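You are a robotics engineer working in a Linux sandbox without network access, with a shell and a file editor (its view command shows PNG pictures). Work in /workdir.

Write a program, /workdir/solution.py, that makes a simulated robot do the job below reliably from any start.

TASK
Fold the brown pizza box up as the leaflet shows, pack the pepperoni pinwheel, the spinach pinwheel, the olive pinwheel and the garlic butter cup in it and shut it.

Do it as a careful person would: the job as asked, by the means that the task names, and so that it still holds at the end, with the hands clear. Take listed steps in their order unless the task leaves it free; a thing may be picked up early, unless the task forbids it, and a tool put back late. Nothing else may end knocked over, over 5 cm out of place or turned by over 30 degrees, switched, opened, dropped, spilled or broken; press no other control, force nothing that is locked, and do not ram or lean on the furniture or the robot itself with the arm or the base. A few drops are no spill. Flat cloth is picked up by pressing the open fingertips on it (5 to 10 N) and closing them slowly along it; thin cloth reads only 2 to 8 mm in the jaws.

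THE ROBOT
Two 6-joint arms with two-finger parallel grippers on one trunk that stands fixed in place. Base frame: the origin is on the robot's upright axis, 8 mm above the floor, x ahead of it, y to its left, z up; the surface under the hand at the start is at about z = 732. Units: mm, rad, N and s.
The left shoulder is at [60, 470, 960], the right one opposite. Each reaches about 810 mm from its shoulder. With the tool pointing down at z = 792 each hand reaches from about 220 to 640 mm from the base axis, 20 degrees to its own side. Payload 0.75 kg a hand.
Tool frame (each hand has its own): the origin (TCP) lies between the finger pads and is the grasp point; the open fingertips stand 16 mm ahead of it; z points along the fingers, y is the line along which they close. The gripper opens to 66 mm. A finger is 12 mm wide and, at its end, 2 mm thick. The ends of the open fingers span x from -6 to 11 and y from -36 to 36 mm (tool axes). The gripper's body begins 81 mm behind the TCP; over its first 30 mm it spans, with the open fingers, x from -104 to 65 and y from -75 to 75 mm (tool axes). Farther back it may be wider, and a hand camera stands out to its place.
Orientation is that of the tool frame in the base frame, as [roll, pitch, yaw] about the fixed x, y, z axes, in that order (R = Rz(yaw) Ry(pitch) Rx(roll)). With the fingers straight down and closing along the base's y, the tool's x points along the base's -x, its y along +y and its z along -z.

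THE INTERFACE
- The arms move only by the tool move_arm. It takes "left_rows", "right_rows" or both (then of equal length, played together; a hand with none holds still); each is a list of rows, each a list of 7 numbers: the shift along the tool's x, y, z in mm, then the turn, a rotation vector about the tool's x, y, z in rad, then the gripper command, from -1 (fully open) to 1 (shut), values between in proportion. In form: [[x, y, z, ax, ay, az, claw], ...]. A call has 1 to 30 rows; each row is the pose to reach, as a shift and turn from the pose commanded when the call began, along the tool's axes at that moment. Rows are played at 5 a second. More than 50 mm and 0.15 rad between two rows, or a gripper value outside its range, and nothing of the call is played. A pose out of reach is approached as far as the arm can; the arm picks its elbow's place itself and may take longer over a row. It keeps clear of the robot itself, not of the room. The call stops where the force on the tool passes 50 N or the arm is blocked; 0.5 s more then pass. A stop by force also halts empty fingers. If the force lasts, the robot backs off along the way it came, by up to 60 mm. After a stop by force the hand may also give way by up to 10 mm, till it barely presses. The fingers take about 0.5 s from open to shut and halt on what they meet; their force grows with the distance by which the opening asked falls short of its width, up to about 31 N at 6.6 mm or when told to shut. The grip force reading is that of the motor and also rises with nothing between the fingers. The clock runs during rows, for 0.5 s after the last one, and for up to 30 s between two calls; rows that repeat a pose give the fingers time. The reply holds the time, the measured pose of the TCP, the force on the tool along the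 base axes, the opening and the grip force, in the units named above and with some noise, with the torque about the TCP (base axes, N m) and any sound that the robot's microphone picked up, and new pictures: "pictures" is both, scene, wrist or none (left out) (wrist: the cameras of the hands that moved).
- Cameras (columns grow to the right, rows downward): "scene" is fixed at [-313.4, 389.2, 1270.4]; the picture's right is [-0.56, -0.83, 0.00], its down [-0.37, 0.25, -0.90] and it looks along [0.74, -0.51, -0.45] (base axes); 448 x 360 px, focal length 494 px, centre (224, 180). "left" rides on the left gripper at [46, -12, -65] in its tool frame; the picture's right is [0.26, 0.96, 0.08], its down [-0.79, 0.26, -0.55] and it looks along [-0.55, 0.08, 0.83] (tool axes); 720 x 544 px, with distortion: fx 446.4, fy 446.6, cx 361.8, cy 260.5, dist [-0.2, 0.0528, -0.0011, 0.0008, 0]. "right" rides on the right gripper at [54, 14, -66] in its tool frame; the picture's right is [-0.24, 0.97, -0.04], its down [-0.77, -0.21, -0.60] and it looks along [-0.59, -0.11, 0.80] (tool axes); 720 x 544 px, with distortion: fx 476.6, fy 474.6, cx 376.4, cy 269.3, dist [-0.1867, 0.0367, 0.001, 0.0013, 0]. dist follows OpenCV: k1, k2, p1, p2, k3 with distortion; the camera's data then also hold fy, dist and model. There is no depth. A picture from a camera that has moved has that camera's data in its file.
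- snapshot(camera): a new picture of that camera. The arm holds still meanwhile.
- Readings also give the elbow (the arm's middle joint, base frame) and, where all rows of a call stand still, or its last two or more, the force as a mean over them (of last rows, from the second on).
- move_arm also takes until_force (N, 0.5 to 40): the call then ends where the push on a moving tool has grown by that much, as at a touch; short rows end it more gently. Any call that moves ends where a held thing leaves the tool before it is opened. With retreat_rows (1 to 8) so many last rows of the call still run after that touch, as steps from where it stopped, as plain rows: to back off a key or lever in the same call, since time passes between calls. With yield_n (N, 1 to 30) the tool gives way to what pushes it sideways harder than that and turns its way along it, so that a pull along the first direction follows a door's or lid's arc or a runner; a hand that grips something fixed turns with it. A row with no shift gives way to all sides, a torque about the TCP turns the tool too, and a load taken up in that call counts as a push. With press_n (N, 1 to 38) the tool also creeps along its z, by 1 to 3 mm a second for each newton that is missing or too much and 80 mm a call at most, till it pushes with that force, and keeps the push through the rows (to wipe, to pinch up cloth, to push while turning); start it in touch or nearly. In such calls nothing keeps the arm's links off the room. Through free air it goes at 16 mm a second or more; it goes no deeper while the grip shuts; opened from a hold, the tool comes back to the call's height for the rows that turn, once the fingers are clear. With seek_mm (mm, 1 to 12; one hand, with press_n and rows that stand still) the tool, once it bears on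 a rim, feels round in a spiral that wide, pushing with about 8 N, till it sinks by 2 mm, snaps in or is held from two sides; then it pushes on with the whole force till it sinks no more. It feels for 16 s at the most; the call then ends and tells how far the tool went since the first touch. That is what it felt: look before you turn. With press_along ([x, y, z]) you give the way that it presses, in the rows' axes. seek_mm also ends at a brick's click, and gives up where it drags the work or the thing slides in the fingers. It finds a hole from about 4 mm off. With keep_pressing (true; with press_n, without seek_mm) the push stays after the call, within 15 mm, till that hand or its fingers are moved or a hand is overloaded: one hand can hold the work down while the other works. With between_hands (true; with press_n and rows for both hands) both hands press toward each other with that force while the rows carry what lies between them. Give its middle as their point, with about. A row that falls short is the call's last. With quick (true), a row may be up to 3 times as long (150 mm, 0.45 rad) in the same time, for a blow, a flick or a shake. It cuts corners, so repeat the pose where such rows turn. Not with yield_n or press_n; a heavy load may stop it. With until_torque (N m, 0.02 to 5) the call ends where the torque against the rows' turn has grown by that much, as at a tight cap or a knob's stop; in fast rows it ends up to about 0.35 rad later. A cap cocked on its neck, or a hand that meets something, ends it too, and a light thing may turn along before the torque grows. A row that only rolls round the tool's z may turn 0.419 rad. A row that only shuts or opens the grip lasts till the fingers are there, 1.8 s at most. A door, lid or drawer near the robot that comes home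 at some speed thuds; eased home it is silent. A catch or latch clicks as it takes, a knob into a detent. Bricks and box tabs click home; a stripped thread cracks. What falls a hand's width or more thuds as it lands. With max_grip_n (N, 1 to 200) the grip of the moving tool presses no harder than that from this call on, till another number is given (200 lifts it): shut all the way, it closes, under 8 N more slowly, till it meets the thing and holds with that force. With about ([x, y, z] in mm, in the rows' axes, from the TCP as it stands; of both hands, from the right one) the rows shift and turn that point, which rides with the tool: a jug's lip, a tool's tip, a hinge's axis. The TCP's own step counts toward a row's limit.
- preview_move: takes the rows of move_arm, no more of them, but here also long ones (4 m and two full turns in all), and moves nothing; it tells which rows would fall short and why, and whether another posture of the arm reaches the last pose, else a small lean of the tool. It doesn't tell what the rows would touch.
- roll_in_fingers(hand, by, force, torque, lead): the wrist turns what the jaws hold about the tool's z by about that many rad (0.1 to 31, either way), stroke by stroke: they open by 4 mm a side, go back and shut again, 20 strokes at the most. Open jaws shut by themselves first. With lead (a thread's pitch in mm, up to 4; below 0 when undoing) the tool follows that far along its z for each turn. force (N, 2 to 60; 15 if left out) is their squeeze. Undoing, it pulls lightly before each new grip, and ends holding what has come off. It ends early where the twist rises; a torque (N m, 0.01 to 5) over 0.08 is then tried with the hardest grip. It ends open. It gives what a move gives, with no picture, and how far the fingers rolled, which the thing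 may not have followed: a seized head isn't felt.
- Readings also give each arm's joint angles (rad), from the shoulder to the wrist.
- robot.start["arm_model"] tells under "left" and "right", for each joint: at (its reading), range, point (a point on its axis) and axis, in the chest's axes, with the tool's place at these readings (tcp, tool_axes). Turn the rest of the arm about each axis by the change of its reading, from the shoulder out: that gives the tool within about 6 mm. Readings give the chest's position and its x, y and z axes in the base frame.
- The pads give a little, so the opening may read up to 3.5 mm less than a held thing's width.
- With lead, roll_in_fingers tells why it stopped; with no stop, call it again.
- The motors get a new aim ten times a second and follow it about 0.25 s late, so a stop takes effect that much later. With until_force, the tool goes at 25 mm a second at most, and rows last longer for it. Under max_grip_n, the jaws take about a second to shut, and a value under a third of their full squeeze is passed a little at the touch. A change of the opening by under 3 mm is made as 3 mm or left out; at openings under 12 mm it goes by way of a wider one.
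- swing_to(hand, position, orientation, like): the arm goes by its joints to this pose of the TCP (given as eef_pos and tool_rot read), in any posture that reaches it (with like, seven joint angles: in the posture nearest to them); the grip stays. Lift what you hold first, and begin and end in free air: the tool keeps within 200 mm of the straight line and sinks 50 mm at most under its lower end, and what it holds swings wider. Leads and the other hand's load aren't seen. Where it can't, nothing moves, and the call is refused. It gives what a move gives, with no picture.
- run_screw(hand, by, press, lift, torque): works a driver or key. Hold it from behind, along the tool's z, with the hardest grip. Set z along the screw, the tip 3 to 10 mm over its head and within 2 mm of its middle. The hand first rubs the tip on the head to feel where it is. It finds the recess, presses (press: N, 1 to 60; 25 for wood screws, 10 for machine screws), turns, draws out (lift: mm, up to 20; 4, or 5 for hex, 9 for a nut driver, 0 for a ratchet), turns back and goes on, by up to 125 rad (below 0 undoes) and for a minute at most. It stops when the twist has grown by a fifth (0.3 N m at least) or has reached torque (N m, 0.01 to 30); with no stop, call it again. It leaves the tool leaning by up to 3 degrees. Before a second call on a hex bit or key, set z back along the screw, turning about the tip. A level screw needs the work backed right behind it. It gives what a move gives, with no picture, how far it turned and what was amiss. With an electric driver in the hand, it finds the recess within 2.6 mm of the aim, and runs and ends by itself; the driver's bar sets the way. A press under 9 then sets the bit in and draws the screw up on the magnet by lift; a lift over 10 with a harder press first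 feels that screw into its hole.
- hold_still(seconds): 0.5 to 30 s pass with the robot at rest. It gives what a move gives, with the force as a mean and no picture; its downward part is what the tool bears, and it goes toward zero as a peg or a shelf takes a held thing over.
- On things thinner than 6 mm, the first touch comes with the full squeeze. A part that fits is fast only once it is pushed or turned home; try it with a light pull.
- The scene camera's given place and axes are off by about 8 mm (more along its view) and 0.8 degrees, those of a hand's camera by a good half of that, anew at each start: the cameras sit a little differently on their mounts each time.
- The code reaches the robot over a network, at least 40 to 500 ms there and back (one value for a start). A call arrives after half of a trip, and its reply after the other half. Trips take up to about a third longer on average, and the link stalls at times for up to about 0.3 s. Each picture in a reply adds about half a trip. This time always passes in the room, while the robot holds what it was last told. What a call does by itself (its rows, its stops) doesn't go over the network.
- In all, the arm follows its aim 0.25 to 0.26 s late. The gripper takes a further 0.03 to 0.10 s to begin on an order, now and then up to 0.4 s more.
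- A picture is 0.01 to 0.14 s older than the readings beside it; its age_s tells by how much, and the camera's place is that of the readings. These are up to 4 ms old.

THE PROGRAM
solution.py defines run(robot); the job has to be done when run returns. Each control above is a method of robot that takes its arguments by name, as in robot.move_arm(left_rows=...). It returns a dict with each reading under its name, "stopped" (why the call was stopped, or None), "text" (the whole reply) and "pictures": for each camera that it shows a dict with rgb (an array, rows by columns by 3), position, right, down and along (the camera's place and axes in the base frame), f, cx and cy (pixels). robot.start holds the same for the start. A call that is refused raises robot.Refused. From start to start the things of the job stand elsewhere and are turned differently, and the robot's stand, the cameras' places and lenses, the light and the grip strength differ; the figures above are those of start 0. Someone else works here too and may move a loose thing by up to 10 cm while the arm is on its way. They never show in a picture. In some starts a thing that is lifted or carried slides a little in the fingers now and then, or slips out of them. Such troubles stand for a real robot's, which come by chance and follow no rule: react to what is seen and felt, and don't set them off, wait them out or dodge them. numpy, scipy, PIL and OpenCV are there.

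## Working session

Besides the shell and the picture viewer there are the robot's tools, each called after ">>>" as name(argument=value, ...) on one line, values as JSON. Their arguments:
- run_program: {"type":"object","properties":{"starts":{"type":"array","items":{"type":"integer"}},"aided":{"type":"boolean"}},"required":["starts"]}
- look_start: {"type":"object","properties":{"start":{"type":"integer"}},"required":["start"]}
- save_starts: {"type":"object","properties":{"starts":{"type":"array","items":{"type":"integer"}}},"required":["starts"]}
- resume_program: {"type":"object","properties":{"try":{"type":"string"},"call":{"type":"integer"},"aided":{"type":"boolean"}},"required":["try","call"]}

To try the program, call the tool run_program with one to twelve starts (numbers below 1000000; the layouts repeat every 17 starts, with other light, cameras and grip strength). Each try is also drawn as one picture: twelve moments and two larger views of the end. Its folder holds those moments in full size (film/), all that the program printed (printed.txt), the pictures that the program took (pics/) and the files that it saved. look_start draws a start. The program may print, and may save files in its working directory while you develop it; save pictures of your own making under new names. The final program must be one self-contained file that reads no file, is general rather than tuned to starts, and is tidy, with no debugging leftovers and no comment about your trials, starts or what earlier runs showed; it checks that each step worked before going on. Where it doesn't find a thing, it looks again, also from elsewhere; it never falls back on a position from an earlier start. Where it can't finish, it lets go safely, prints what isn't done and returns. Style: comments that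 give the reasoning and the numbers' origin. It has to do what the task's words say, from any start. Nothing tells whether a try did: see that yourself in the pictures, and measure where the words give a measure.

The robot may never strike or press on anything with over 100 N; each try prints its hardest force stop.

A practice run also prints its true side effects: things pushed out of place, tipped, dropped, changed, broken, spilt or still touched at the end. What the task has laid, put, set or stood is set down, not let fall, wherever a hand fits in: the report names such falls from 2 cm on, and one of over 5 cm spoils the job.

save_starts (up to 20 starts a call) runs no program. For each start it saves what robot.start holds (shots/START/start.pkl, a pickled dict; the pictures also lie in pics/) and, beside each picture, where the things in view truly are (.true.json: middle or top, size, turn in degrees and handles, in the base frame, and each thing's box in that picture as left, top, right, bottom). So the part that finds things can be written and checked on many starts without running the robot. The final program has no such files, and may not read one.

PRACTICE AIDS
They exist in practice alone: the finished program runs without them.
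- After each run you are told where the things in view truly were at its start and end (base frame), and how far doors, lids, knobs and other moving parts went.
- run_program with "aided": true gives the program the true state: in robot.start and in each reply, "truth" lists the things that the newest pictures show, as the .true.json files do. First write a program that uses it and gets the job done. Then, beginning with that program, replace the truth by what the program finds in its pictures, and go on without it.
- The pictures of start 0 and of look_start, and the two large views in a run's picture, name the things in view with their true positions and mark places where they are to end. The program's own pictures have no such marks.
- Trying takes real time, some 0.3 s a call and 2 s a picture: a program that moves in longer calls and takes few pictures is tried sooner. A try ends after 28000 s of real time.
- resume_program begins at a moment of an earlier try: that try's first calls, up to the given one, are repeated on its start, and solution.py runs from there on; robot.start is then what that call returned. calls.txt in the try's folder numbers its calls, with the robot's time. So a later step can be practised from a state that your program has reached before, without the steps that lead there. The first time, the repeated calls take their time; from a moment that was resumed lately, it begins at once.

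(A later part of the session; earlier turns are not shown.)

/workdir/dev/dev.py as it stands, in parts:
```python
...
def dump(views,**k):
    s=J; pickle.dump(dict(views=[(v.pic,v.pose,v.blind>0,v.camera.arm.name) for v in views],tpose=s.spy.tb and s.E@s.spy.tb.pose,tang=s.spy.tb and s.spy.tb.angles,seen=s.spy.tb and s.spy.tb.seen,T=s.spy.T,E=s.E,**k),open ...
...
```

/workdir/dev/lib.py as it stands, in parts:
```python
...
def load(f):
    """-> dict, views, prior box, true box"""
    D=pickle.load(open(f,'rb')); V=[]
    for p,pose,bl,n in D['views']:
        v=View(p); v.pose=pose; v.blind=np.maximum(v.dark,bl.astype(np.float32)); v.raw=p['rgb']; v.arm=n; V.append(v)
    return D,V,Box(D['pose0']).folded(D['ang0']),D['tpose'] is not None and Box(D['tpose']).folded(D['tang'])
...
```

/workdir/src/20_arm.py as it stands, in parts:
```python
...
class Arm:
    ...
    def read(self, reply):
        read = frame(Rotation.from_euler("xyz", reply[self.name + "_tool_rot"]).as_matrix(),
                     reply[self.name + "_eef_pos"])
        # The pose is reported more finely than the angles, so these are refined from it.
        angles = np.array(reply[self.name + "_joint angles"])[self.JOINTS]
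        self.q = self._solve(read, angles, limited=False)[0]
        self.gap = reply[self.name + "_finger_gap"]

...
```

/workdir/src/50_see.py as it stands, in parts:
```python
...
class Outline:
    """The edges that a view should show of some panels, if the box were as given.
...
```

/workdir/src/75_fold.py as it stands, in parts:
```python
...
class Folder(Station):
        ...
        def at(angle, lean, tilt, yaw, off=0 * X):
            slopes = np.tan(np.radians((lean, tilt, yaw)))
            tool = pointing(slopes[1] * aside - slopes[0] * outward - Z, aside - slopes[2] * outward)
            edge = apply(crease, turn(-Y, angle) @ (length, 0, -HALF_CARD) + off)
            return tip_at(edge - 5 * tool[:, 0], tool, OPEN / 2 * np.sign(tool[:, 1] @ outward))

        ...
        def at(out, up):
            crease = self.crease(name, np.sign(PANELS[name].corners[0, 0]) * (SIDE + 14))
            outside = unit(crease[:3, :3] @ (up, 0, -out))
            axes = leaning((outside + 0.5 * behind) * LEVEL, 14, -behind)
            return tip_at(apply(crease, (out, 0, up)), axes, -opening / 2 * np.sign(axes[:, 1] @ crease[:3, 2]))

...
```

```bash
cd /workdir && cat src/50_see.py src/40_box.py
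```

```text
# --------------------------------------------------------------------------- seeing the box

CLEAR_STEP = 0.125  # card is about 0.19 redder than the table; this much counts as a clear edge


class Outline:
    """The edges that a view should show of some panels, if the box were as given.

    Most are seen against the table. Others are cut edges that stand before more card; these
    have no step in colour, but their corrugation shows as a dashed line.
    """

    def __init__(self, view, box, names=PANELS):
        eye, parts = view.pose[:3, 3], []
        for name in names:
            panel, pose = PANELS[name], box.panel(name)
            out = unit(np.cross(np.cross(Z, panel.rim_normals), panel.rim - apply(inverse(pose), eye)))
            out *= np.where(dot(out, panel.rim_normals) < 0, -1, 1)[:, None]
            local = panel.rim + HALF_CARD * np.sign(out[:, 2:]) * Z  # the face whose edge shows farther out
            parts.append(([name] * len(local), local, apply(pose, local), apply(pose, panel.rim),
                          out @ pose[:3, :3].T, panel.rim_is_cut))
        name, local, points, middles, out, cut = (np.concatenate(part) for part in zip(*parts))
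        own, beside, beyond = box.depth(eye, np.stack([middles, points + 0.1 * out, points + 5 * out])) - norm(middles - eye)
        free = np.isinf(beside) & np.isinf(beyond)
        self.view, self.names, self.local, self.points, self.out = view, name[free], local[free], points[free], out[free]
        self.dashed = middles[cut & ~free & (own > -5) & (beside > 8) & (middles[:, 2] > box.pose[2, 3] + 8)]

    def steps(self, width, moves=np.eye(4), every=1):
        """For each point, from -1 to 1, how clearly card ends within so many mm; NaN where it is not in sight."""
        inside, outside = (apply_all(moves, (self.points + side * width * self.out)[::every]) for side in (-1, 1))
        step = self.view.at(self.view.redness, inside) - self.view.at(self.view.redness, outside)
        return np.clip(step / CLEAR_STEP, -1, 1)

    def support(self):
        """For each point in sight, from 0 to 1, how well the picture bears it out."""
        steps = np.mean([self.steps(width) for width in (1.5, 3, 5)], 0)
        values = np.r_[steps, self.view.at(self.view.busy, self.dashed) / BUSY]
        return np.clip(values[np.isfinite(values)], 0, 1)

    def measure(self, reach):
        """Which points have an edge within so many pixels, where that is, and its normal."""
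        pixels = self.view.project(self.points)
        normals = unit(self.view.project(self.points + 0.2 * self.out) - pixels)
        tangents = np.cross(self.out, unit(self.points - self.view.pose[:3, 3]))
        across = self.view.across(self.points, tangents)[1]
        normals = across * np.sign(dot(across, normals))[:, None]
        line = pixels[:, None] + normals[:, None] * np.arange(-reach - 1.0, reach + 2)[:, None]
        redness, blind = sample(self.view.redness, line), sample(self.view.blind, line, 1) > 0
        offset, height = peak((redness[:, :-2] - redness[:, 2:]) * ~(blind[:, :-2] | blind[:, 2:]))
        found = (height > CLEAR_STEP / 5) & ~blind[:, reach - 2:reach + 5].any(1)
        return found, (pixels + normals * offset[:, None])[found], normals[found]


def apply_all(poses, points):
    return points @ np.swapaxes(poses[..., :3, :3], -1, -2) + poses[..., None, :3, 3]


def search(views, box, reach, spin, names=PANELS):
    """Slides the box by up to (x, y) mm and turns it by up to so many degrees, to where its outline fits best."""
    span = vec(*np.broadcast_to(reach, 2), spin)
    for step in (16, 6, 2):
        if span[0] < step:
            continue
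        outlines = [Outline(view, box, names) for view in views]
        steps = vec(step, step, step / 4)  # a degree moves the blank's ends by about 4 mm
        counts = np.ceil(span / steps)
        grid = np.stack(np.meshgrid(*(np.arange(-n, n + 1) for n in counts)), -1).reshape(-1, 3)
        scores = -0.6 * norm(grid / counts)  # what no edge tells stays as it was
        for first in range(0, len(grid), 2000):
            moves = np.array([box.slid(*by).pose for by in grid[first:first + 2000] * steps]) @ inverse(box.pose)
            for outline in outlines:
                scores[first:first + 2000] += np.nansum(outline.steps(0.8 * step, moves, 1 + step // 6) - 0.3, 1)
        box, span = box.slid(*grid[scores.argmax()] * steps), 1.2 * steps
    return box


def scan(views, box, choices):
    """The box with some creases at those of the given angles that the views bear out best."""
    names = set(hanging_on(choices)) | {PANELS[name].parent for name in choices}
    trials = (box.folded(dict(zip(choices, angles))) for angles in itertools.product(*choices.values()))
    return max(trials, key=lambda trial: sum((Outline(view, trial, names).support() - 0.35).sum() for view in views))


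def refine(views, box, doubt):
    """Fits the box's place, which is in doubt by so many mm, and its folded creases to the edges."""
    creases = [name for name, angle in box.angles.items() if abs(angle) > 1 and angle != LOCKED]
    spread = np.r_[doubt, doubt, doubt / 3, [4] * len(creases)]

    def changed(x):
        return box.slid(*x[:3]).folded({name: box.angles[name] + by for name, by in zip(creases, x[3:])})

    def misses(x):
        trial, parts = changed(x), [3 * x / spread]
        poses = {name: trial.panel(name) for name in PANELS}
        for outline, (found, pixels, normals) in edges:
            points = apply_all(np.array([poses[name] for name in outline.names[found]]), outline.local[found, None])
            parts.append(dot(outline.view.project(points[:, 0]) - pixels, normals))
        return np.concatenate(parts)

    x = np.zeros(len(spread))
    for reach in (14, 6):
        outlines = [Outline(view, changed(x)) for view in views]
        edges = [(outline, outline.measure(reach)) for outline in outlines if len(outline.points)]
        edges = [edge for edge in edges if edge[1][0].any()]
        x = least_squares(misses, x, loss="soft_l1", f_scale=reach / 6, max_nfev=10).x
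    return changed(x)


def borne_out(views, box, names=PANELS, points=30):
    """Whether enough of these panels' edges are in sight, and most of them where they should be."""
    support = np.concatenate([Outline(view, box, names).support() for view in views])
    return len(support) >= points and support.mean() > 0.6


def fit_box(views, box, creases, reach):
    """The box as the views show it, or None. It may be off by `reach` mm, and these creases anywhere in their ranges."""
    if not views:
        return None
    box = search(views, box, reach, reach / 5, [name for name in PANELS if name not in hanging_on(creases)])
    parents = {name: np.arange(*creases[name], 9.0) for name in creases if set(hanging_on([name])[1:]) & set(creases)}
    for name in creases.keys() - parents.keys():
        box = scan(views, box, {**parents, name: np.arange(*creases[name], 3.0)})
        if parents:
            box = scan(views, box, {each: box.angles[each] + np.arange(-6, 7, 2) for each in [*parents, name]})
    box = refine(views, box, min(reach, 10))
    if borne_out(views, box) and all(borne_out(views, box, hanging_on([name]), 10) for name in creases):
        return box
    return None


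def calibrate(cameras, surveys):
    """Fits the joints' offsets, the cameras' mounts and the table's height to views of the flat blank.

    Each survey is a box and the views of it while it lay there; the boxes are put right too.
    The fingertips in the pictures tie each camera to its hand.
    """
    # How far off these are as a rule: six joints in mrad, the mount in mm and mrad, then the height and places.
    spread = np.r_[np.tile([8, 6, 6, 25, 25, 25, 3.5, 3.5, 3.5, 6, 6, 6], 2), [50] * (1 + 3 * len(surveys))]
    guesses = [box.pose for box, _ in surveys]
    sightings = [(box, view, view.camera.finger_edges(view)) for box, views in surveys for view in views]

    def adopt(x):
        for camera, own in zip(cameras, x[:24].reshape(2, 12)):
            camera.arm.offsets, camera.mount = own[:6] / 1000, camera.reported_mount @ nudge(own[6:])
        for (box, _), guess, by in zip(surveys, guesses, x[25:].reshape(-1, 3)):
            box.pose = Box(shift(x[24] * Z) @ guess).slid(*by).pose
        for _, view, _ in sightings:
            view.pose = view.camera.arm.pose(view.q) @ view.camera.mount

    def misses(x):
        adopt(x)
        parts = [2 * scale * x / spread]
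        for (box, view, fingers), (outline, (found, pixels, normals)) in zip(sightings, edges):
            parts.append(dot(view.project(apply(box.pose, outline.local[found])) - pixels, normals))
            parts.append(0.3 * dot(view.project(fingers[0], view.camera.mount) - fingers[1], fingers[2]))
        return np.concatenate(parts)

    # At first the views disagree by some centimetres, so each finds the blank by itself.
    outlines = [Outline(view, search([view], box, 64, 8)) for box, view, _ in sightings]
    x = np.zeros(len(spread))
    for reach, scale in ((24, 8), (16, 3), (8, 1.5), (5, 0.7)):
        edges = [(outline, outline.measure(reach)) for outline in outlines]
        x = least_squares(misses, x, loss="soft_l1", f_scale=scale, max_nfev=12).x
        adopt(x)
        for _, view, _ in sightings:
            view.camera.place(view)
        outlines = [Outline(view, box) for box, view, _ in sightings]


# --------------------------------------------------------------------------- the box

# The box's frame: the origin is the middle of its floor, half way through the card; x points to
# the side that is far from the robot, y to the front wall, z up. All figures are those of the
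# flat blank, measured in rectified pictures.
HALF_CARD = 1.5
SIDE, SIDE_EDGE = 91.0, 141.5
EAR = 93.5
FRONT, WALL_TOP, INNER, INNER_EDGE = 97.0, 147.3, 154.4, 202.0
BACK, LID, FLAP, FLAP_EDGE = -97.0, -147.5, -329.0, -371.0
WING, WING_EDGE = 86.3, 128.2
LOCKED = 90  # a crease given exactly this angle is held there by its neighbours


def _panels():
    """Name: (parent, a point on the crease, its axis, the convex outline, the outline's cut edges)."""
    def band(x0, y0, x1, y1):
        return [(-x0, y0), (x0, y0), (x1, y1), (-x1, y1)]

    panels = {
        "floor": (None, (0, 0), X, band(SIDE, BACK, SIDE, FRONT), ()),
        "front": ("floor", (0, FRONT), X, band(92.5, FRONT, 92.5, WALL_TOP), (1, 3)),
        "top": ("front", (0, WALL_TOP), X, band(88, WALL_TOP, 88, INNER), ()),
        "inner": ("top", (0, INNER), X, band(88, INNER, 85.5, INNER_EDGE), (1, 2, 3)),
        "back": ("floor", (0, BACK), -X, band(SIDE, BACK, SIDE, LID), (1, 3)),
        "lid": ("back", (0, LID), -X, band(WING, LID, WING, FLAP), ()),
        "flap": ("lid", (0, FLAP), -X, band(81, FLAP, 70, FLAP_EDGE), (1, 2, 3)),
    }
    for name, s in (("far", 1), ("near", -1)):
        half = {
            "side": ("floor", (SIDE, 0), -s * Y, [(SIDE, -EAR), (SIDE_EDGE, -EAR), (SIDE_EDGE, EAR), (SIDE, EAR)], (1,)),
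            "front ear": (name + " side", (0, EAR), X,
                          [(94, EAR), (139.3, EAR), (139.3, 133), (130, 152), (94, 152)], (1, 2, 3, 4)),
            "back ear": (name + " side", (0, -EAR), -X,
                         [(94, -EAR), (139.3, -EAR), (139.3, -131), (130, -150), (94, -150)], (1, 2, 3, 4)),
            "tab": ("inner", (0, INNER_EDGE), X, [(33, INNER_EDGE), (67, INNER_EDGE), (67, 205), (33, 205)], (2,)),
            "wing": ("lid", (WING, 0), -s * Y, [(WING, -322), (WING, -152.5), (101, -160), (112, -171), (121, -185),
                                                (WING_EDGE, -200), (WING_EDGE, -305.7)], (1, 2, 3, 4, 5, 6)),
        }
        for part, (parent, point, axis, outline, cuts) in half.items():
            panels[f"{name} {part}"] = (parent, (s * point[0], point[1]), axis, [(s * x, y) for x, y in outline], cuts)
    return panels


class Panel:
    """A flat piece of card, in the frame of the flat blank."""

    def __init__(self, parent, point, axis, outline, cuts):
        self.parent, self.point, self.axis = parent, vec(*point, 0), axis
        self.corners = np.array([(x, y, 0.0) for x, y in outline])
        sides = np.roll(self.corners, -1, 0) - self.corners
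        normals = unit(np.cross(sides, Z))
        normals *= np.sign(dot(self.corners - self.corners.mean(0), normals))[:, None]
        # The panel is where normal . point <= bound for all its faces, the two broad ones last.
        self.normals = np.vstack([normals, Z, -Z])
        self.bounds = np.r_[dot(self.corners, normals), HALF_CARD, HALF_CARD]
        counts = (np.linalg.norm(sides, axis=1) / RIM_STEP).astype(int)
        side = np.repeat(np.arange(len(sides)), counts)
        part = np.concatenate([(np.arange(count) + 0.5) / max(count, 1) for count in counts])
        self.rim = self.corners[side] + sides[side] * part[:, None]
        self.rim_normals, self.rim_is_cut = normals[side], np.isin(side, cuts)

    def outside_by(self, points):
        """How far points in the panel's plane lie outside its outline; below 0 inside."""
        return (points @ self.normals[:-2].T - self.bounds[:-2]).max(-1)

    def depth(self, eye, rays):
        """How far along each ray the panel is met; infinite where it is missed."""
        slopes = rays @ self.normals.T + 1e-12
        crossings = (self.bounds - self.normals @ eye) / slopes
        enter, leave = np.where(slopes < 0, crossings, 0).max(-1), np.where(slopes > 0, crossings, np.inf).min(-1)
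        return np.where(enter < leave, enter, np.inf)


RIM_STEP = 5  # mm between the points of an outline
PANELS = {name: Panel(*data) for name, data in _panels().items()}


def hanging_on(creases):
    """The panels that these creases move."""
    names = list(creases)
    for name, panel in PANELS.items():
        if panel.parent in names and name not in names:
            names.append(name)
    return names


class Box:
    """Where the box stands, and how far each crease is folded, in degrees."""

    def __init__(self, pose, angles=None):
        self.pose = pose
        self.angles = dict(angles or dict.fromkeys(PANELS, 0.0))

    def folded(self, angles):
        return Box(self.pose, {**self.angles, **angles})

    def slid(self, x, y, yaw):
        return Box(self.pose @ frame(turn(Z, yaw), (x, y, 0)), self.angles)

    def panel(self, name):
        """The pose that takes a panel from the flat blank to where it is."""
        panel = PANELS[name]
        if panel.parent is None:
            return self.pose
        return self.panel(panel.parent) @ hinge(panel.point, panel.axis, self.angles[name])

    def depth(self, eye, points):
        """How far from the eye the nearest card is, looking toward each point."""
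        rays, poses = unit(points - eye), {name: self.panel(name) for name in PANELS}
        return np.min([PANELS[name].depth(apply(inverse(pose), eye), rays @ pose[:3, :3])
                       for name, pose in poses.items()], 0)
```

```bash
cd /workdir && cat show; ./show 2 720 058_131:205 058_131:221 058_131:223 058_131:226; cat src/30_cam.py
```

```text
#!/usr/bin/env python3
"""./show cols width run:n[:view] ... -> v/sheet.png with the true outline (prior if no truth)"""
exec(open('/workdir/dev/lib.py').read()); I=[]
for a in sys.argv[3:]:
    r,n,*k=a.split(':'); D,V,b0,t=load(W(r.replace('_','*'),int(n),'*'))
    for i,v in enumerate(V):
        if not k or str(i) in k[0]: s=Outline(v,t or b0).support(); I.append(draw(v,t or b0,f'{a} n{len(s)} {s.mean():.2f}'))
sheet(I,int(sys.argv[1]),int(sys.argv[2]))
# --------------------------------------------------------------------------- cameras

BUSY = 0.05


def sample(image, pixels, outside=0):
    if not pixels.size:
        return np.zeros(pixels.shape[:-1] + image.shape[2:])
    return cv2.remap(image, np.asarray(pixels, np.float32).reshape(len(pixels), -1, 2), None, cv2.INTER_LINEAR,
                     borderValue=outside).reshape(pixels.shape[:-1] + image.shape[2:])


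def peak(profiles):
    """For each row of odd length: the place of its maximum from the middle, to a fraction, and its height."""
    rows, index = np.arange(len(profiles)), profiles[:, 1:-1].argmax(1) + 1
    before, top, after = (profiles[rows, index + k] for k in (-1, 0, 1))
    fraction = np.clip(0.5 * (before - after) / (before - 2 * top + after - 1e-9), -1, 1)
    return index + fraction - profiles.shape[1] // 2, top


def reported_pose(picture):
    axes = np.column_stack([picture["right"], picture["down"], picture["along"]])
    return frame(rot(rotvec(axes)), picture["position"])


class View:
    """One picture with its lens and the camera's pose."""

    def __init__(self, picture):
        self.rgb = cv2.GaussianBlur(picture["rgb"].astype(np.float32), (0, 0), 0.8)
        self.focal = vec(picture["f"], picture.get("fy", picture["f"]))
        self.centre = vec(picture["cx"], picture["cy"])
        self.dist = np.array(picture.get("dist", np.zeros(5)), float)
        self.pose = reported_pose(picture)
        logs = np.log(self.rgb + 8)
        self.warmth = logs[..., 0] - logs[..., 2]
        self.redness = logs[..., 0] - 0.75 * logs[..., 1] - 0.25 * logs[..., 2]
        self.light = logs.mean(2)
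        self.busy = cv2.GaussianBlur(np.hypot(*np.gradient(self.light)), (0, 0), 2)
        # The robot is dark and grey; what it hides tells nothing. Thin dark lines are shadows.
        dark = (self.rgb.max(2) < np.where(self.warmth < 0.25, 70, 45)).astype(np.float32)
        self.dark = cv2.dilate(cv2.erode(dark, np.ones((9, 9))), np.ones((15, 15)))
        self.blind = self.dark.copy()

    def project(self, points, pose=None):
        local = apply(inverse(self.pose if pose is None else pose), points)
        x, y = (local[..., k] / np.maximum(local[..., 2], 1) for k in (0, 1))
        k1, k2, p1, p2 = self.dist[:4]
        r2 = np.minimum(x * x + y * y, 2.5)  # the lens model holds no farther out
        gain = 1 + k1 * r2 + k2 * r2 * r2
        bent = np.stack([x * gain + 2 * p1 * x * y + p2 * (r2 + 2 * x * x),
                         y * gain + 2 * p2 * x * y + p1 * (r2 + 2 * y * y)], -1)
        return np.clip(bent * self.focal + self.centre, -5000, 5000)

    def at(self, image, points):
        """A picture's values where points show in it; NaN where they do not."""
        pixels = self.project(points)
        return np.where(sample(self.blind, pixels, 1) > 0, np.nan, sample(image, pixels))

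    def across(self, points, tangents, pose=None):
        """The pixels of points on edges, and the unit normals of those edges in the picture."""
        pixels = self.project(points, pose)
        along = unit(self.project(points + 0.2 * tangents, pose) - pixels)
        return pixels, np.column_stack([along[:, 1], -along[:, 0]])


def finger_outline(side, gap):
    """Points and tangents on the three edges that outline a fingertip for its camera (tool frame).

    The corners and slopes were fitted to pictures of the fingers from many camera mounts.
    """
    near, far = vec(8, gap / 2 + 0.15, 16.2), vec(-2, gap / 2 + 0.15, 16.2)
    edges = ((far + 36 * vec(-0.34, 0.09, -1), far, 14), (far, near, 8),
             (near + 2 * Y, near + 2 * Y + 30 * vec(0.22, 0.41, -1), 14))
    points = np.vstack([a + (b - a) * np.linspace(0.1, 0.9, count)[:, None] for a, b, count in edges])
    tangents = np.vstack([np.tile(unit(b - a), (count, 1)) for a, b, count in edges])
    return points * (1, side, 1), tangents * (1, side, 1) * side


def finger_hull(side, gap, step=10):
    """The four corners of a finger's cross-section, every so many mm from its tip (tool frame)."""
    return np.array([(x, side * (gap / 2 + y), TIP[2] - back) for back in range(0, 61, step)
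                     for x in (-2 - 0.34 * back - 0.5 * max(0, back - 40), 8 + 0.22 * back)
                     for y in (0.09 * back, 2 + 0.41 * back)])


class HandCamera:
    """A hand's camera and how it sits on the tool."""

    def __init__(self, rig, arm):
        self.rig, self.arm = rig, arm
        self.reported_mount = inverse(arm.read_pose(arm.q)) @ reported_pose(rig.reply["pictures"][arm.name])
        self.mount = self.reported_mount

    def view(self, picture):
        view = View(picture)
        view.camera, view.gap = self, self.arm.gap
        view.q = self.arm._solve(view.pose @ inverse(self.reported_mount), self.arm.q, limited=False)[0]
        self.place(view)
        return view

    def place(self, view):
        """Gives a view the true pose of its camera and masks the fingers in it."""
        view.pose = self.arm.pose(view.q) @ self.mount
        view.blind[:] = 0
        for side in (1, -1):
            corners = view.project(finger_hull(side, view.gap), self.mount).astype(np.int32)
            for first in range(0, len(corners) - 4, 4):
                cv2.fillConvexPoly(view.blind, cv2.convexHull(corners[first:first + 8]), 1)
        view.blind = np.maximum(cv2.dilate(view.blind, np.ones((11, 11))), view.dark)

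    def look(self):
        return self.view(self.rig.robot.snapshot(camera=self.arm.name)["pictures"][self.arm.name])

    def vantage(self, target, roll=0, short=200, height=480):
        """The tool pose that looks at a point with the wrist so many mm short of it and above it."""
        shoulder = self.arm.points[0] * LEVEL
        out = (target - shoulder) * LEVEL
        wrist = shoulder + unit(out) * np.clip(min(norm(out), 640) - short, 230, 520) + (target[2] + height) * Z
        wrist[0] = min(wrist[0], 470)  # short of the leaflet
        eye = wrist
        for _ in range(6):
            along = unit(target - eye)
            axes = pointing(along, (shoulder - wrist) * LEVEL - 300 * Z) @ pointing(self.mount[:3, 2], X).T
            axes = turn(along, roll) @ axes
            pose = frame(axes, wrist + WRIST_TO_TOOL * axes[:, 2])
            eye = apply(pose, self.mount[:3, 3])
        return pose

    def finger_edges(self, view):
        """Where the fingertips' outlines are in a picture: points, their pixels and the edges' normals."""
        found = []
        for side in (1, -1):
            points, tangents = finger_outline(side, view.gap)
            pixels, normals = view.across(points, tangents, self.mount)
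            # The reported mount is off by up to 10 mm, which is 50 px at the fingertips.
            moved = pixels + np.mgrid[-56:57:2, -56:57:2].reshape(2, -1).T[:, None]
            contrast = sample(view.light, moved + 4 * normals) - sample(view.light, moved - 4 * normals)
            pixels = moved[np.clip(contrast, -0.5, 0.5).sum(1).argmax()]
            profiles = sample(view.rgb.max(2), pixels[:, None] + normals[:, None] * np.arange(-12, 13)[:, None])
            offset, height = peak(profiles[:, 2:] - profiles[:, :-2])
            clear = height > 15
            found.append((points[clear], (pixels + normals * offset[:, None])[clear], normals[clear]))
        return [np.vstack(part) for part in zip(*found)]
```

View /workdir/v/sheet.png

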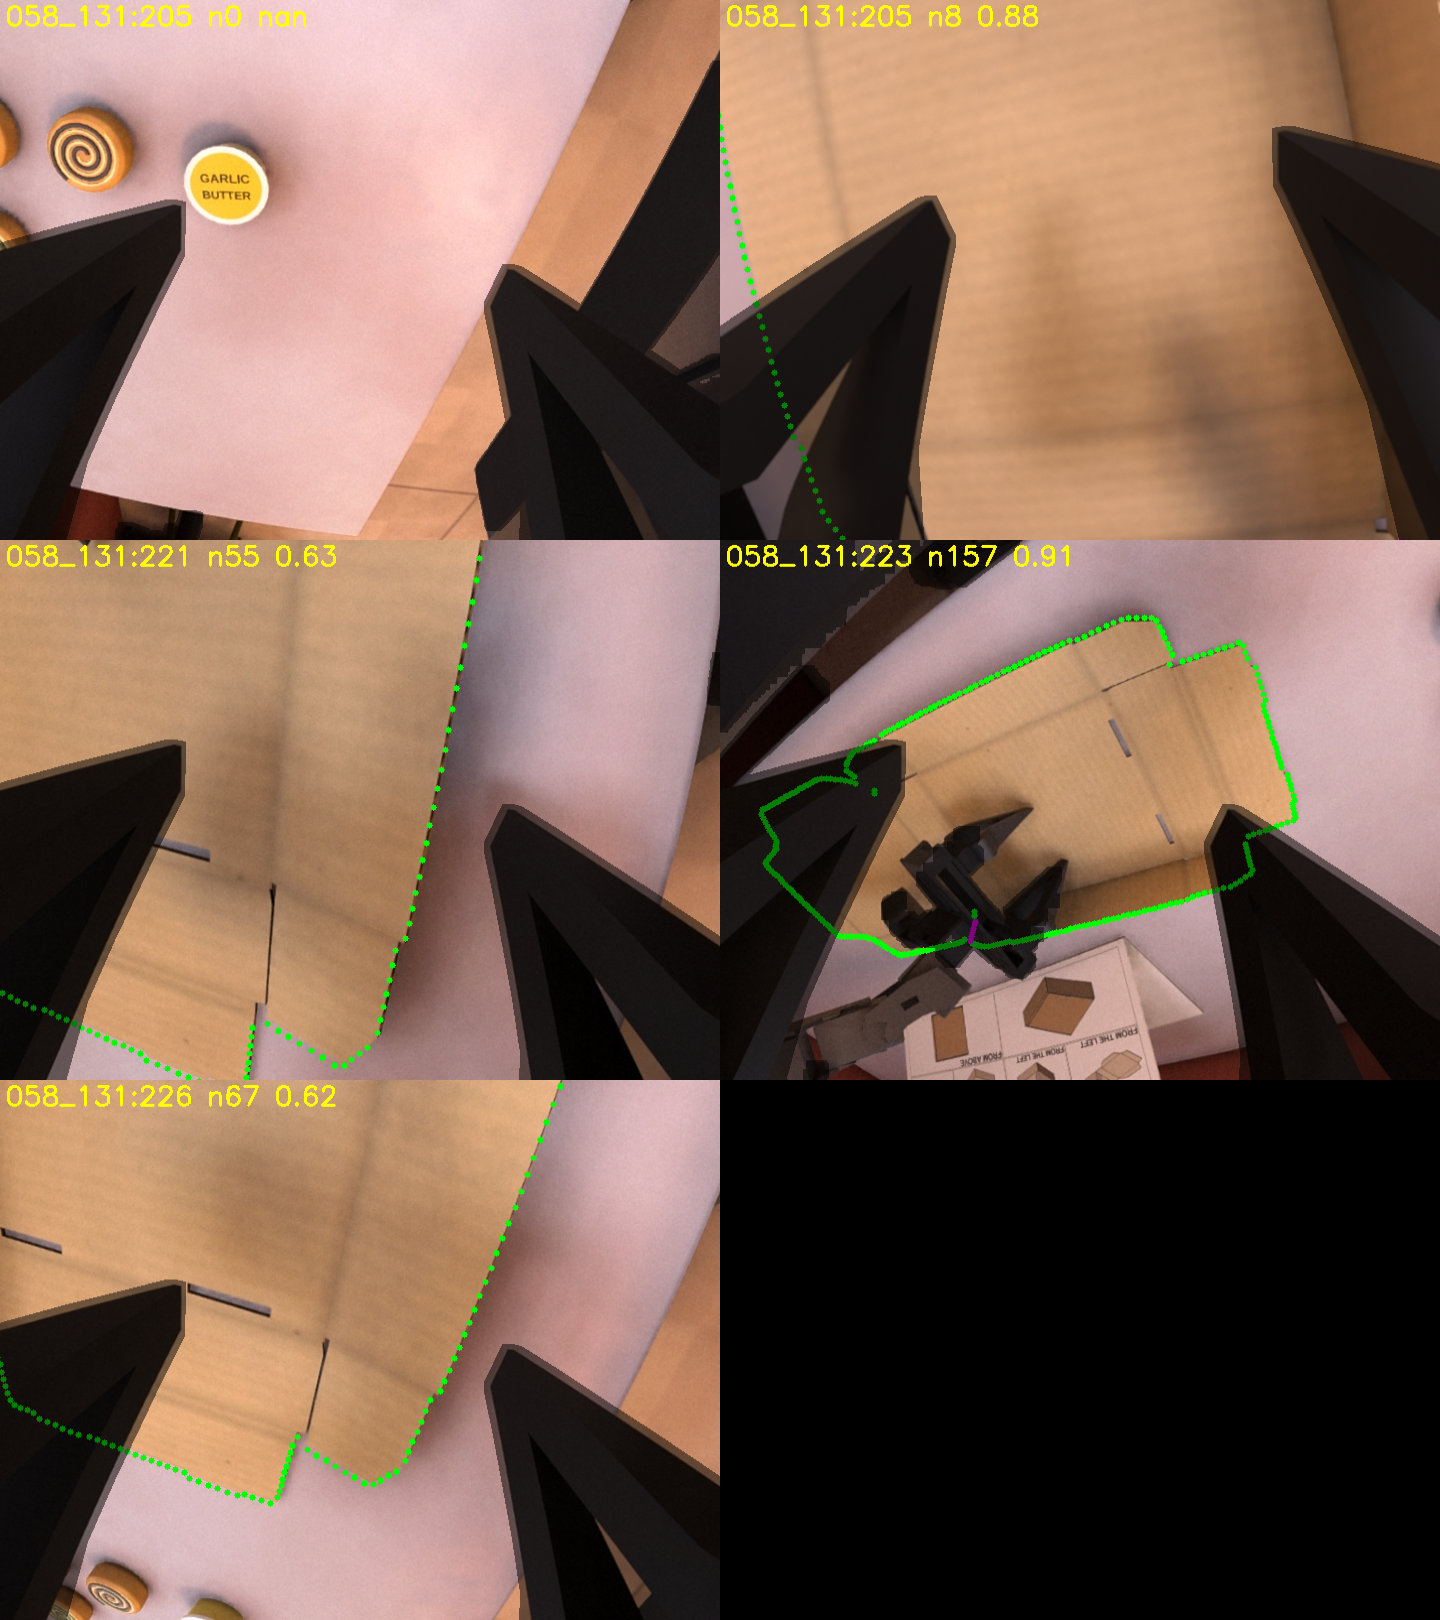

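```bash
cd /workdir && cat dev/lib.py dev/t_fit.py; cat dev/dev.py; ls runs/058_start131 | head -20; ls runs/*/ -d | wc -l; du -sh runs
```

```text
import glob,pickle,json,time,sys,warnings
warnings.simplefilter('ignore')
exec(''.join(open(f).read() for f in sorted(glob.glob('/workdir/src/[1-6]*.py'))+['/workdir/dev/dbg.py']))
def load(f):
    """-> dict, views, prior box, true box"""
    D=pickle.load(open(f,'rb')); V=[]
    for p,pose,bl,n in D['views']:
        v=View(p); v.pose=pose; v.blind=np.maximum(v.dark,bl.astype(np.float32)); v.raw=p['rgb']; v.arm=n; V.append(v)
    return D,V,Box(D['pose0']).folded(D['ang0']),D['tpose'] is not None and Box(D['tpose']).folded(D['tang'])
def W(run,n,tag='box'): return glob.glob(f'/workdir/runs/{run}/w{n:04d}_{tag}.pkl')[0]
def err(b,t):
    d=inverse(t.pose)@b.pose; return np.r_[d[:2,3],np.degrees(rotvec(d[:3,:3])[2])]
def draw(v,b,txt=''):
    im=v.raw[...,::-1].copy(); o=Outline(v,b)
    for P,c in ((o.points,(0,255,0)),(o.dashed,(255,0,255))):
        for p in v.project(P): cv2.circle(im,tuple(int(x) for x in p),3,c,-1)
    im[v.blind>0]//=2; cv2.putText(im,txt,(5,25),0,.9,(0,255,255),2); return im
def sheet(I,c=4,w=400):
    I=[cv2.resize(i,(w,w*3//4),interpolation=cv2.INTER_AREA) for i in I]; I+=[I[0]*0]*(-len(I)%c); cv2.imwrite('/workdir/v/sheet.png',np.vstack([np.hstack(I[i:i+c]) for i in range(0,len(I),c)]))
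"""python3 dev/t_fit.py runglob [-a]: refits saved looks; prints bad ones"""
exec(open('/workdir/dev/lib.py').read()); n=0; t0=time.time(); S=[]
for f in sorted(glob.glob(f'/workdir/runs/{sys.argv[1]}/w*_box.pkl')):
    D,V,b0,t=load(f)
    if not V or not t: continue
    if '/046' in f:
        if min(t.angles.values())<-12: continue
        for k in t.angles:
            if 'ear' in k and b0.angles[k]==0 and t.angles[PANELS[k].parent]>45: b0.angles[k]=-7
    b=fit_box(V,b0,D['creases'],D['reach']); n+=1; tag=f.split('/')[3][4:].replace('start','')+':'+f[-12:-8]
    if b is None: s=np.concatenate([Outline(v,t).support() for v in V]); print(tag,'FAIL n',len(s),s.mean().round(2),list(D['creases'])); continue
    e=err(b,t); da={k:(round(b.angles[k]),round(t.angles[k])) for k in t.angles if (k in D['seen'] or k in D['creases']) and abs(b.angles[k]-t.angles[k])>(3 if k in D['creases'] else 6)}
    S.append(np.concatenate([Outline(v,b).support() for v in V]).mean())
    if '-a' in sys.argv or norm(e[:2])>4.5 or abs(e[2])>1.2 or da: print(tag,e,'%.2f'%S[-1],da)
print(n,'looks %.1fs each'%((time.time()-t0)/n),'support pct',np.percentile(S,[0,10,50]).round(2).tolist())
import os,sys,traceback,base64,inspect,time
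KEYS='begin clear centre fside nside fears bears front roll back fwing nwing flap open pack shut'.split()
def who(k=2,n=2): return '<'.join(f'{f.function}:{f.lineno}' for f in inspect.stack(0)[k:k+n])
_fit_box,_find_food=fit_box,find_food
def dump(views,**k):
    s=J; pickle.dump(dict(views=[(v.pic,v.pose,v.blind>0,v.camera.arm.name) for v in views],tpose=s.spy.tb and s.E@s.spy.tb.pose,tang=s.spy.tb and s.spy.tb.angles,seen=s.spy.tb and s.spy.tb.seen,T=s.spy.T,E=s.E,**k),open(f'w{s.spy.n+BASE:04d}_{k["tag"]}.pkl','wb'))
def fit_box(views,box,creases,reach):
    b=_fit_box(views,box,creases,reach); s=J; t=s.spy.tb
    dump(views,tag='box',pose0=box.pose,ang0=box.angles,creases=creases,reach=reach)
    if b is None: s.spy.say(f'L FAIL {who(3)}'); return b
    sup=np.concatenate([Outline(v,b).support() for v in views]); o=f'L {who(3,1)} n{len(sup)} {sup.mean():.2f}'
    if t:
        d=inverse(s.E@t.pose)@b.pose; o+=f' e{np.r_[d[:2,3],np.degrees(rotvec(d[:3,:3])[2])]}'
        o+=''.join(f' {AB.get(k,k)}:{a:.0f}/{t.angles[k]:.0f}' for k,a in b.angles.items() if k in creases or k in t.seen and abs(a-t.angles[k])>4)
        print(f'[{s.spy.n+BASE}]',o)
    else: print(f'[{s.spy.n+BASE}]',o,b.pose[:2,3].round(),''.join(f' {AB.get(k,k)}:{b.angles[k]:.0f}' for k in creases))
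    return b
def find_food(views,box):
    F=_find_food(views,box); s=J; dump(views[-3:],tag='food',pose0=box.pose,ang0=box.angles)
    T={k[:3]:apply(s.E,t['centre']) for k,t in s.spy.T.items() if 'pinw' in k or 'cup' in k}
    print(f'[{s.spy.n+BASE}] FOOD {len(views)}v',*[f'{f[:2].round()}'+(lambda k:f'{k}{(f-T[k])[:2]}' if k else '')(min(T,key=lambda k:norm(T[k]-f),default=None)) for f in F]); return F
_view=HandCamera.view
def view(self,pic): v=_view(self,pic); v.pic=pic; return v
HandCamera.view=view
class Dev(Job):
    """Logging and checkpoints."""
    def __init__(s,robot):
        global J; J=s
        s.spy=robot if type(robot).__name__=='MR' else Spy(robot)
        if not all(h in s.spy.start['pictures'] for h in HANDS):
            s.spy.start=dict(s.spy.start,pictures={h:s.spy.snapshot(camera=h)['pictures'][h] for h in HANDS})
        super().__init__(s.spy); s.E=np.eye(4); s.play=s.lplay
    def lplay(s,*ways,**k):
        try: s.rig.play(*ways,**k)
        finally:
            F=inverse(s.box.pose)
            s.spy.say(f'P {who(2,1)} '+' '.join(f"{a.name[0]}{apply(F@a.pose(),TIP).round()} d{apply(F@a.pose(),TIP)-apply(F@a.pose(a.aim),TIP)} F{np.array(s.rig.reply[a.name+'_force']).round()} g{a.gap:.0f}/{s.rig.reply[a.name+'_grasp_force']:.1f}" for a in (w.arm for w in ways)))
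    def survey_blank(s,h):
        ok=super().survey_blank(h)
        if s.spy.tb: s.E=s.box.pose@inverse(s.spy.tb.pose)
        print('SURVEY',ok,s.box.pose[:3,3],s.spy.tb and (s.box.pose-s.spy.tb.pose)[:3,3],*[a.offsets*1000 for a in s.arms]); return ok
    def let_go(s):
        e=sys.exc_info(); print('TROUBLE',s.spy.n+BASE,e[1],[(f.name,f.lineno) for f in traceback.extract_tb(e[2])][:5])
        if NORETRY: raise RuntimeError
        super().let_go()
    def state(s): return dict(cal={a.name:(a.offsets,inverse(c.reported_mount)@c.mount,a.command,a.aim,a.heading,0,a.push,a.opening) for a,c in s.cameras.items()},box=(s.box.pose,s.box.angles),other={k:getattr(s,k) for k in ('E','food','outward')})
    def restore(s,st):
        for a,c in s.cameras.items(): a.offsets,m,a.command,a.aim,a.heading,a.trim,a.push,a.opening=st['cal'][a.name]; c.mount=c.reported_mount@m
        s.box=Box(st['box'][0]).folded(st['box'][1]); s.__dict__.update(st['other'])
        if s.box.angles['top']>85: s.box.angles.update({k:90 for k in PANELS if k.endswith(("side","front ear","front","top","inner"))})
def run(robot):
    try:
        global BASE,STEPS
        if STATE: _,BASE,k,state=min(STATE,key=lambda s:abs(s[0]-robot.start['clock'])); STEPS=[s for s in STEPS if s not in KEYS or k not in KEYS or KEYS.index(s)>KEYS.index(k)]
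        j=Dev(robot); S=dict(zip(KEYS,j.steps()))
        if STATE: j.restore(pickle.loads(base64.b64decode(state)))
        for st in STEPS:
            print('STEP',st,'call',j.spy.n+BASE)
            if st in S: j.attempt(*S[st][1:])
            else: globals()[st](j)
            j.spy.snapshot(camera='scene'); j.rig.wait(.5); j.spy.say('DONE '+st)
            pickle.dump((j.spy.n+BASE,j.state()),open(f'after_{st}.pkl','wb'))
        j.spy.say('END')
    except Exception: print('CRASH',traceback.format_exc()[-1500:])
    print(' '*3500)
after_back.pkl
after_bears.pkl
after_begin.pkl
after_centre.pkl
after_clear.pkl
after_fears.pkl
after_flap.pkl
after_front.pkl
after_fside.pkl
after_fwing.pkl
after_nside.pkl
after_nwing.pkl
after_open.pkl
after_pack.pkl
after_roll.pkl
after_shut.pkl
calls.txt
film
film.png
pics
97
6.0G	runs
```

```bash
cd /workdir && cat > dev/t_col.py <<'EOF'
"""collects log colours inside/outside true outlines"""
exec(open('/workdir/dev/lib.py').read()); out={}
for d in sorted(glob.glob('/workdir/runs/04[67]_*')+glob.glob('/workdir/runs/05[38]_*')):
    fs=sorted(glob.glob(d+'/w*_box.pkl'))
    for f in fs[::max(1,len(fs)//22)]:
        D,V,b0,t=load(f)
        if not t: continue
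        for v in V:
            o=Outline(v,t)
            if not len(o.points): continue
            L=np.log(v.rgb+8)
            a=np.stack([np.stack([v.at(L[...,k].copy(),o.points+s*o.out) for k in range(3)],-1) for s in (-4,4,-12,12,20)],1)
            a=a[np.isfinite(a).all((1,2))]
            out.setdefault((d.split('/')[-1],v.arm),[]).append(a)
pickle.dump({k:np.vstack(v) for k,v in out.items()},open('/workdir/dev/col.pkl','wb'))
EOF
time python3 dev/t_col.py; python3 - <<'EOF'
import pickle,numpy as np
np.set_printoptions(precision=2,suppress=True,linewidth=200)
C=pickle.load(open('/workdir/dev/col.pkl','rb'))
for k,a in C.items():
    d=a[:,0]-a[:,1]
    rg=d[:,0]-d[:,1]; gb=d[:,1]-d[:,2]
    print(k,len(a),'RG',np.percentile(rg,[5,25,50,95]),'GB',np.percentile(gb,[5,25,50,95]),'red',np.percentile(rg+.25*gb,[5,10,50]),'table',np.exp(np.median(a[:,1],0)).round())
EOF
```

```text
('046_start102', 'left') 4143 RG [0.08 0.11 0.13 0.2 ] GB [0.17 0.2  0.22 0.31] red [0.13 0.14 0.18] table [153. 139. 150.]
('046_start102', 'right') 1881 RG [0.05 0.12 0.14 0.23] GB [0.09 0.22 0.25 0.36] red [0.07 0.14 0.2 ] table [155. 142. 138.]
('046_start109', 'right') 2331 RG [0.08 0.14 0.15 0.26] GB [0.2  0.26 0.28 0.45] red [0.13 0.17 0.22] table [201. 185. 177.]
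('046_start109', 'left') 5884 RG [0.1  0.14 0.16 0.28] GB [0.12 0.26 0.28 0.49] red [0.12 0.17 0.24] table [184. 171. 157.]
('046_start116', 'right') 722 RG [0.14 0.18 0.2  0.22] GB [-0.01  0.08  0.13  0.19] red [0.17 0.19 0.23] table [159. 150. 116.]
('046_start116', 'left') 867 RG [0.08 0.16 0.18 0.3 ] GB [-0.02  0.09  0.15  0.34] red [0.07 0.14 0.21] table [209. 192. 164.]
('047_start102', 'left') 2294 RG [0.09 0.11 0.13 0.2 ] GB [0.17 0.2  0.22 0.3 ] red [0.13 0.14 0.18] table [157. 144. 157.]
('047_start102', 'right') 1562 RG [0.08 0.13 0.15 0.25] GB [0.17 0.23 0.25 0.36] red [0.13 0.16 0.21] table [157. 147. 144.]
('047_start107', 'left') 1449 RG [-0.    0.13  0.2   0.27] GB [-0.01  0.24  0.32  0.45] red [-0.    0.03  0.28] table [160. 160. 150.]
('047_start107', 'right') 1714 RG [-0.    0.13  0.17  0.3 ] GB [-0.    0.19  0.23  0.39] red [-0.    0.01  0.22] table [165. 143. 146.]
('047_start116', 'right') 2402 RG [0.13 0.18 0.19 0.3 ] GB [-0.01  0.1   0.15  0.29] red [0.13 0.17 0.23] table [174. 167. 133.]
('047_start116', 'left') 2673 RG [0.12 0.16 0.18 0.29] GB [-0.04  0.07  0.14  0.29] red [0.13 0.15 0.21] table [195. 178. 147.]
('053_start120', 'left') 533 RG [-0.85  0.05  0.11  0.14] GB [0.15 0.23 0.24 0.29] red [-0.81 -0.73  0.17] table [184. 152. 147.]
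('053_start120', 'right') 342 RG [-0.6   0.08  0.1   0.13] GB [0.06 0.18 0.21 0.25] red [-0.54 -0.01  0.15] table [190. 169. 149.]
('053_start121', 'left') 1308 RG [0.09 0.12 0.14 0.25] GB [0.13 0.18 0.2  0.32] red [0.12 0.15 0.19] table [189. 170. 165.]
('053_start121', 'right') 868 RG [0.11 0.13 0.14 0.25] GB [0.15 0.17 0.18 0.27] red [0.15 0.17 0.19] table [180. 174. 176.]
('053_start122', 'left') 403 RG [0.13 0.15 0.16 0.17] GB [0.19 0.21 0.23 0.26] red [0.18 0.19 0.21] table [161. 137. 139.]
('053_start122', 'right') 354 RG [0.13 0.15 0.15 0.18] GB [0.25 0.26 0.27 0.31] red [0.2  0.2  0.22] table [174. 162. 156.]
('053_start123', 'left') 942 RG [0.14 0.16 0.17 0.29] GB [0.15 0.16 0.19 0.28] red [0.18 0.18 0.22] table [234. 235. 215.]
('053_start123', 'right') 699 RG [0.09 0.15 0.16 0.27] GB [0.13 0.22 0.24 0.43] red [0.13 0.17 0.22] table [218. 217. 197.]
('053_start126', 'right') 2554 RG [0.06 0.11 0.13 0.31] GB [0.23 0.27 0.3  0.47] red [0.12 0.17 0.2 ] table [239. 222. 210.]
('053_start126', 'left') 2826 RG [0.01 0.09 0.11 0.25] GB [0.13 0.21 0.24 0.36] red [0.05 0.11 0.17] table [212. 225. 228.]
('053_start131', 'left') 929 RG [0.02 0.07 0.09 0.11] GB [0.11 0.29 0.31 0.35] red [0.03 0.12 0.16] table [177. 149. 149.]
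('053_start131', 'right') 745 RG [-0.    0.06  0.08  0.11] GB [0.01 0.23 0.27 0.31] red [-0.    0.03  0.15] table [178. 148. 154.]
('053_start132', 'left') 436 RG [0.11 0.12 0.13 0.15] GB [0.18 0.19 0.2  0.22] red [0.16 0.16 0.18] table [176. 154. 157.]
('053_start132', 'right') 431 RG [0.09 0.13 0.15 0.18] GB [0.2  0.23 0.25 0.28] red [0.14 0.15 0.21] table [177. 155. 156.]
('053_start133', 'right') 1580 RG [0.09 0.15 0.17 0.3 ] GB [-0.01  0.11  0.15  0.3 ] red [0.09 0.12 0.2 ] table [151. 154. 131.]
('053_start133', 'left') 697 RG [0.14 0.17 0.24 0.32] GB [0.05 0.15 0.2  0.32] red [0.17 0.19 0.28] table [179. 168. 141.]
('058_start120', 'left') 1454 RG [0.09 0.12 0.13 0.25] GB [0.18 0.24 0.27 0.44] red [0.13 0.16 0.2 ] table [199. 174. 172.]
('058_start120', 'right') 2456 RG [0.06 0.11 0.12 0.26] GB [0.14 0.2  0.23 0.4 ] red [0.1  0.13 0.18] table [204. 189. 176.]
('058_start121', 'left') 648 RG [0.1  0.12 0.13 0.23] GB [0.16 0.18 0.2  0.3 ] red [0.14 0.15 0.18] table [196. 174. 167.]
('058_start121', 'right') 2329 RG [0.02 0.12 0.14 0.28] GB [0.04 0.15 0.18 0.29] red [0.03 0.11 0.18] table [192. 186. 185.]
('058_start122', 'left') 1202 RG [0.13 0.15 0.16 0.28] GB [0.2  0.23 0.25 0.35] red [0.18 0.19 0.22] table [193. 164. 167.]
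('058_start122', 'right') 1509 RG [0.1  0.14 0.16 0.29] GB [0.19 0.27 0.29 0.48] red [0.14 0.18 0.23] table [171. 155. 146.]
('058_start126', 'right') 1659 RG [0.   0.1  0.12 0.31] GB [0.23 0.28 0.3  0.48] red [0.07 0.13 0.2 ] table [239. 217. 206.]
('058_start126', 'left') 770 RG [-0.11  0.07  0.1   0.24] GB [0.02 0.2  0.22 0.31] red [-0.1  -0.06  0.16] table [228. 240. 240.]
('058_start131', 'left') 1164 RG [0.   0.06 0.08 0.23] GB [0.23 0.29 0.33 0.54] red [0.06 0.09 0.17] table [181. 148. 148.]
('058_start131', 'right') 1084 RG [-0.06  0.07  0.08  0.21] GB [0.24 0.29 0.31 0.46] red [0.03 0.1  0.16] table [174. 144. 148.]
('058_start132', 'left') 684 RG [0.08 0.12 0.13 0.25] GB [0.16 0.2  0.21 0.29] red [0.12 0.15 0.18] table [195. 170. 172.]
('058_start132', 'right') 1745 RG [0.02 0.11 0.14 0.3 ] GB [0.11 0.23 0.27 0.41] red [0.05 0.12 0.21] table [173. 146. 143.]
real	0m37.686s
user	0m34.751s
sys	0m0.974s
```

```bash
cd /workdir && python3 - <<'EOF'
import pickle,numpy as np
np.set_printoptions(precision=2,suppress=True,linewidth=200)
C=pickle.load(open('/workdir/dev/col.pkl','rb'))
def ch(d): return d[:,0]-d[:,1],d[:,1]-d[:,2]
for k,a in C.items():
    if not any(s in k[0] for s in ('047_start116','053_start133','058_start131','058_start126','047_start102','058_start132')): continue
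    m=np.median(np.array(ch(a[:,0]-a[:,1])),1); w=m/np.array([.08,.15])**2; w=w/(w@m)/.66
    V={'now':lambda r,g:(r+.25*g)/.125,'w.5':lambda r,g:(r+.5*g)/.16,'max':lambda r,g:np.maximum((r+.25*g)/.125,(r+g)/.27),'lda':lambda r,g:w[0]*r+w[1]*g}
    o=''
    for n,f in V.items():
        s=np.clip(f(*ch(a[:,0]-a[:,1])),0,1); f1=np.clip(f(*ch(a[:,3]-a[:,4])),0,1); f2=np.clip(f(*ch(a[:,2]-a[:,0])),0,1)
        o+=f' | {n} weak {np.mean(s<.6):.3f} false {f1.mean():.2f} {f2.mean():.2f}'
    print(k[0][4:],k[1][0],o)
EOF
grep -n "redness\|warmth\|CLEAR_STEP" src/*.py
```

```text
start102 l  | now weak 0.009 false 0.02 0.05 | w.5 weak 0.008 false 0.02 0.05 | max weak 0.008 false 0.02 0.06 | lda weak 0.008 false 0.02 0.05
start102 r  | now weak 0.029 false 0.02 0.10 | w.5 weak 0.028 false 0.02 0.10 | max weak 0.028 false 0.02 0.11 | lda weak 0.029 false 0.02 0.10
start116 r  | now weak 0.021 false 0.02 0.07 | w.5 weak 0.025 false 0.02 0.06 | max weak 0.021 false 0.02 0.08 | lda weak 0.022 false 0.02 0.06
start116 l  | now weak 0.034 false 0.09 0.06 | w.5 weak 0.041 false 0.11 0.06 | max weak 0.034 false 0.11 0.07 | lda weak 0.039 false 0.08 0.05
start133 r  | now weak 0.039 false 0.03 0.10 | w.5 weak 0.062 false 0.03 0.09 | max weak 0.039 false 0.03 0.10 | lda weak 0.047 false 0.02 0.09
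start133 l  | now weak 0.030 false 0.03 0.07 | w.5 weak 0.033 false 0.03 0.07 | max weak 0.030 false 0.03 0.08 | lda weak 0.036 false 0.02 0.05
start126 r  | now weak 0.051 false 0.05 0.09 | w.5 weak 0.037 false 0.04 0.09 | max weak 0.034 false 0.05 0.09 | lda weak 0.038 false 0.04 0.08
start126 l  | now weak 0.217 false 0.06 0.06 | w.5 weak 0.213 false 0.05 0.06 | max weak 0.209 false 0.06 0.06 | lda weak 0.212 false 0.06 0.06
start131 l  | now weak 0.073 false 0.06 0.07 | w.5 weak 0.046 false 0.05 0.08 | max weak 0.040 false 0.06 0.08 | lda weak 0.036 false 0.03 0.07
start131 r  | now weak 0.079 false 0.06 0.07 | w.5 weak 0.046 false 0.05 0.07 | max weak 0.031 false 0.06 0.07 | lda weak 0.029 false 0.03 0.07
start132 l  | now weak 0.026 false 0.03 0.06 | w.5 weak 0.026 false 0.02 0.06 | max weak 0.025 false 0.03 0.07 | lda weak 0.026 false 0.03 0.06
start132 r  | now weak 0.068 false 0.04 0.13 | w.5 weak 0.058 false 0.04 0.13 | max weak 0.054 false 0.05 0.14 | lda weak 0.060 false 0.03 0.12
src/30_cam.py:36:        self.warmth = logs[..., 0] - logs[..., 2]
src/30_cam.py:37:        self.redness = logs[..., 0] - 0.75 * logs[..., 1] - 0.25 * logs[..., 2]
src/30_cam.py:41:        dark = (self.rgb.max(2) < np.where(self.warmth < 0.25, 70, 45)).astype(np.float32)
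src/50_see.py:3:CLEAR_STEP = 0.125  # card is about 0.19 redder than the table; this much counts as a clear edge
src/50_see.py:31:        step = self.view.at(self.view.redness, inside) - self.view.at(self.view.redness, outside)
src/50_see.py:32:        return np.clip(step / CLEAR_STEP, -1, 1)
src/50_see.py:48:        redness, blind = sample(self.view.redness, line), sample(self.view.blind, line, 1) > 0
src/50_see.py:49:        offset, height = peak((redness[:, :-2] - redness[:, 2:]) * ~(blind[:, :-2] | blind[:, 2:]))
src/50_see.py:50:        found = (height > CLEAR_STEP / 5) & ~blind[:, reach - 2:reach + 5].any(1)
src/60_food.py:18:    crust = np.max([view.at(view.warmth, tops + radius * outward) for radius in (15, 18.5, 22)], 0)
src/60_food.py:19:    steps = np.clip((crust - view.at(view.warmth, beyond)) / 0.4, -1, 1)
src/60_food.py:32:        warmth = view.at(view.warmth, top + outward[:, None] * radii[:, None])
src/60_food.py:34:        beyond = np.fmax.accumulate(warmth[:, :4:-1], 1)[:, ::-1]
src/60_food.py:35:        offset, height = peak(np.nan_to_num(warmth[:, :-5] - beyond))
src/60_food.py:36:        usable = (dot(outward, top + 30 * outward - view.pose[:3, 3]) > -0.3 * norm((top - view.pose[:3, 3])[:2])) & np.isfinite(warmth[:, 20:42]).all(1)
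```

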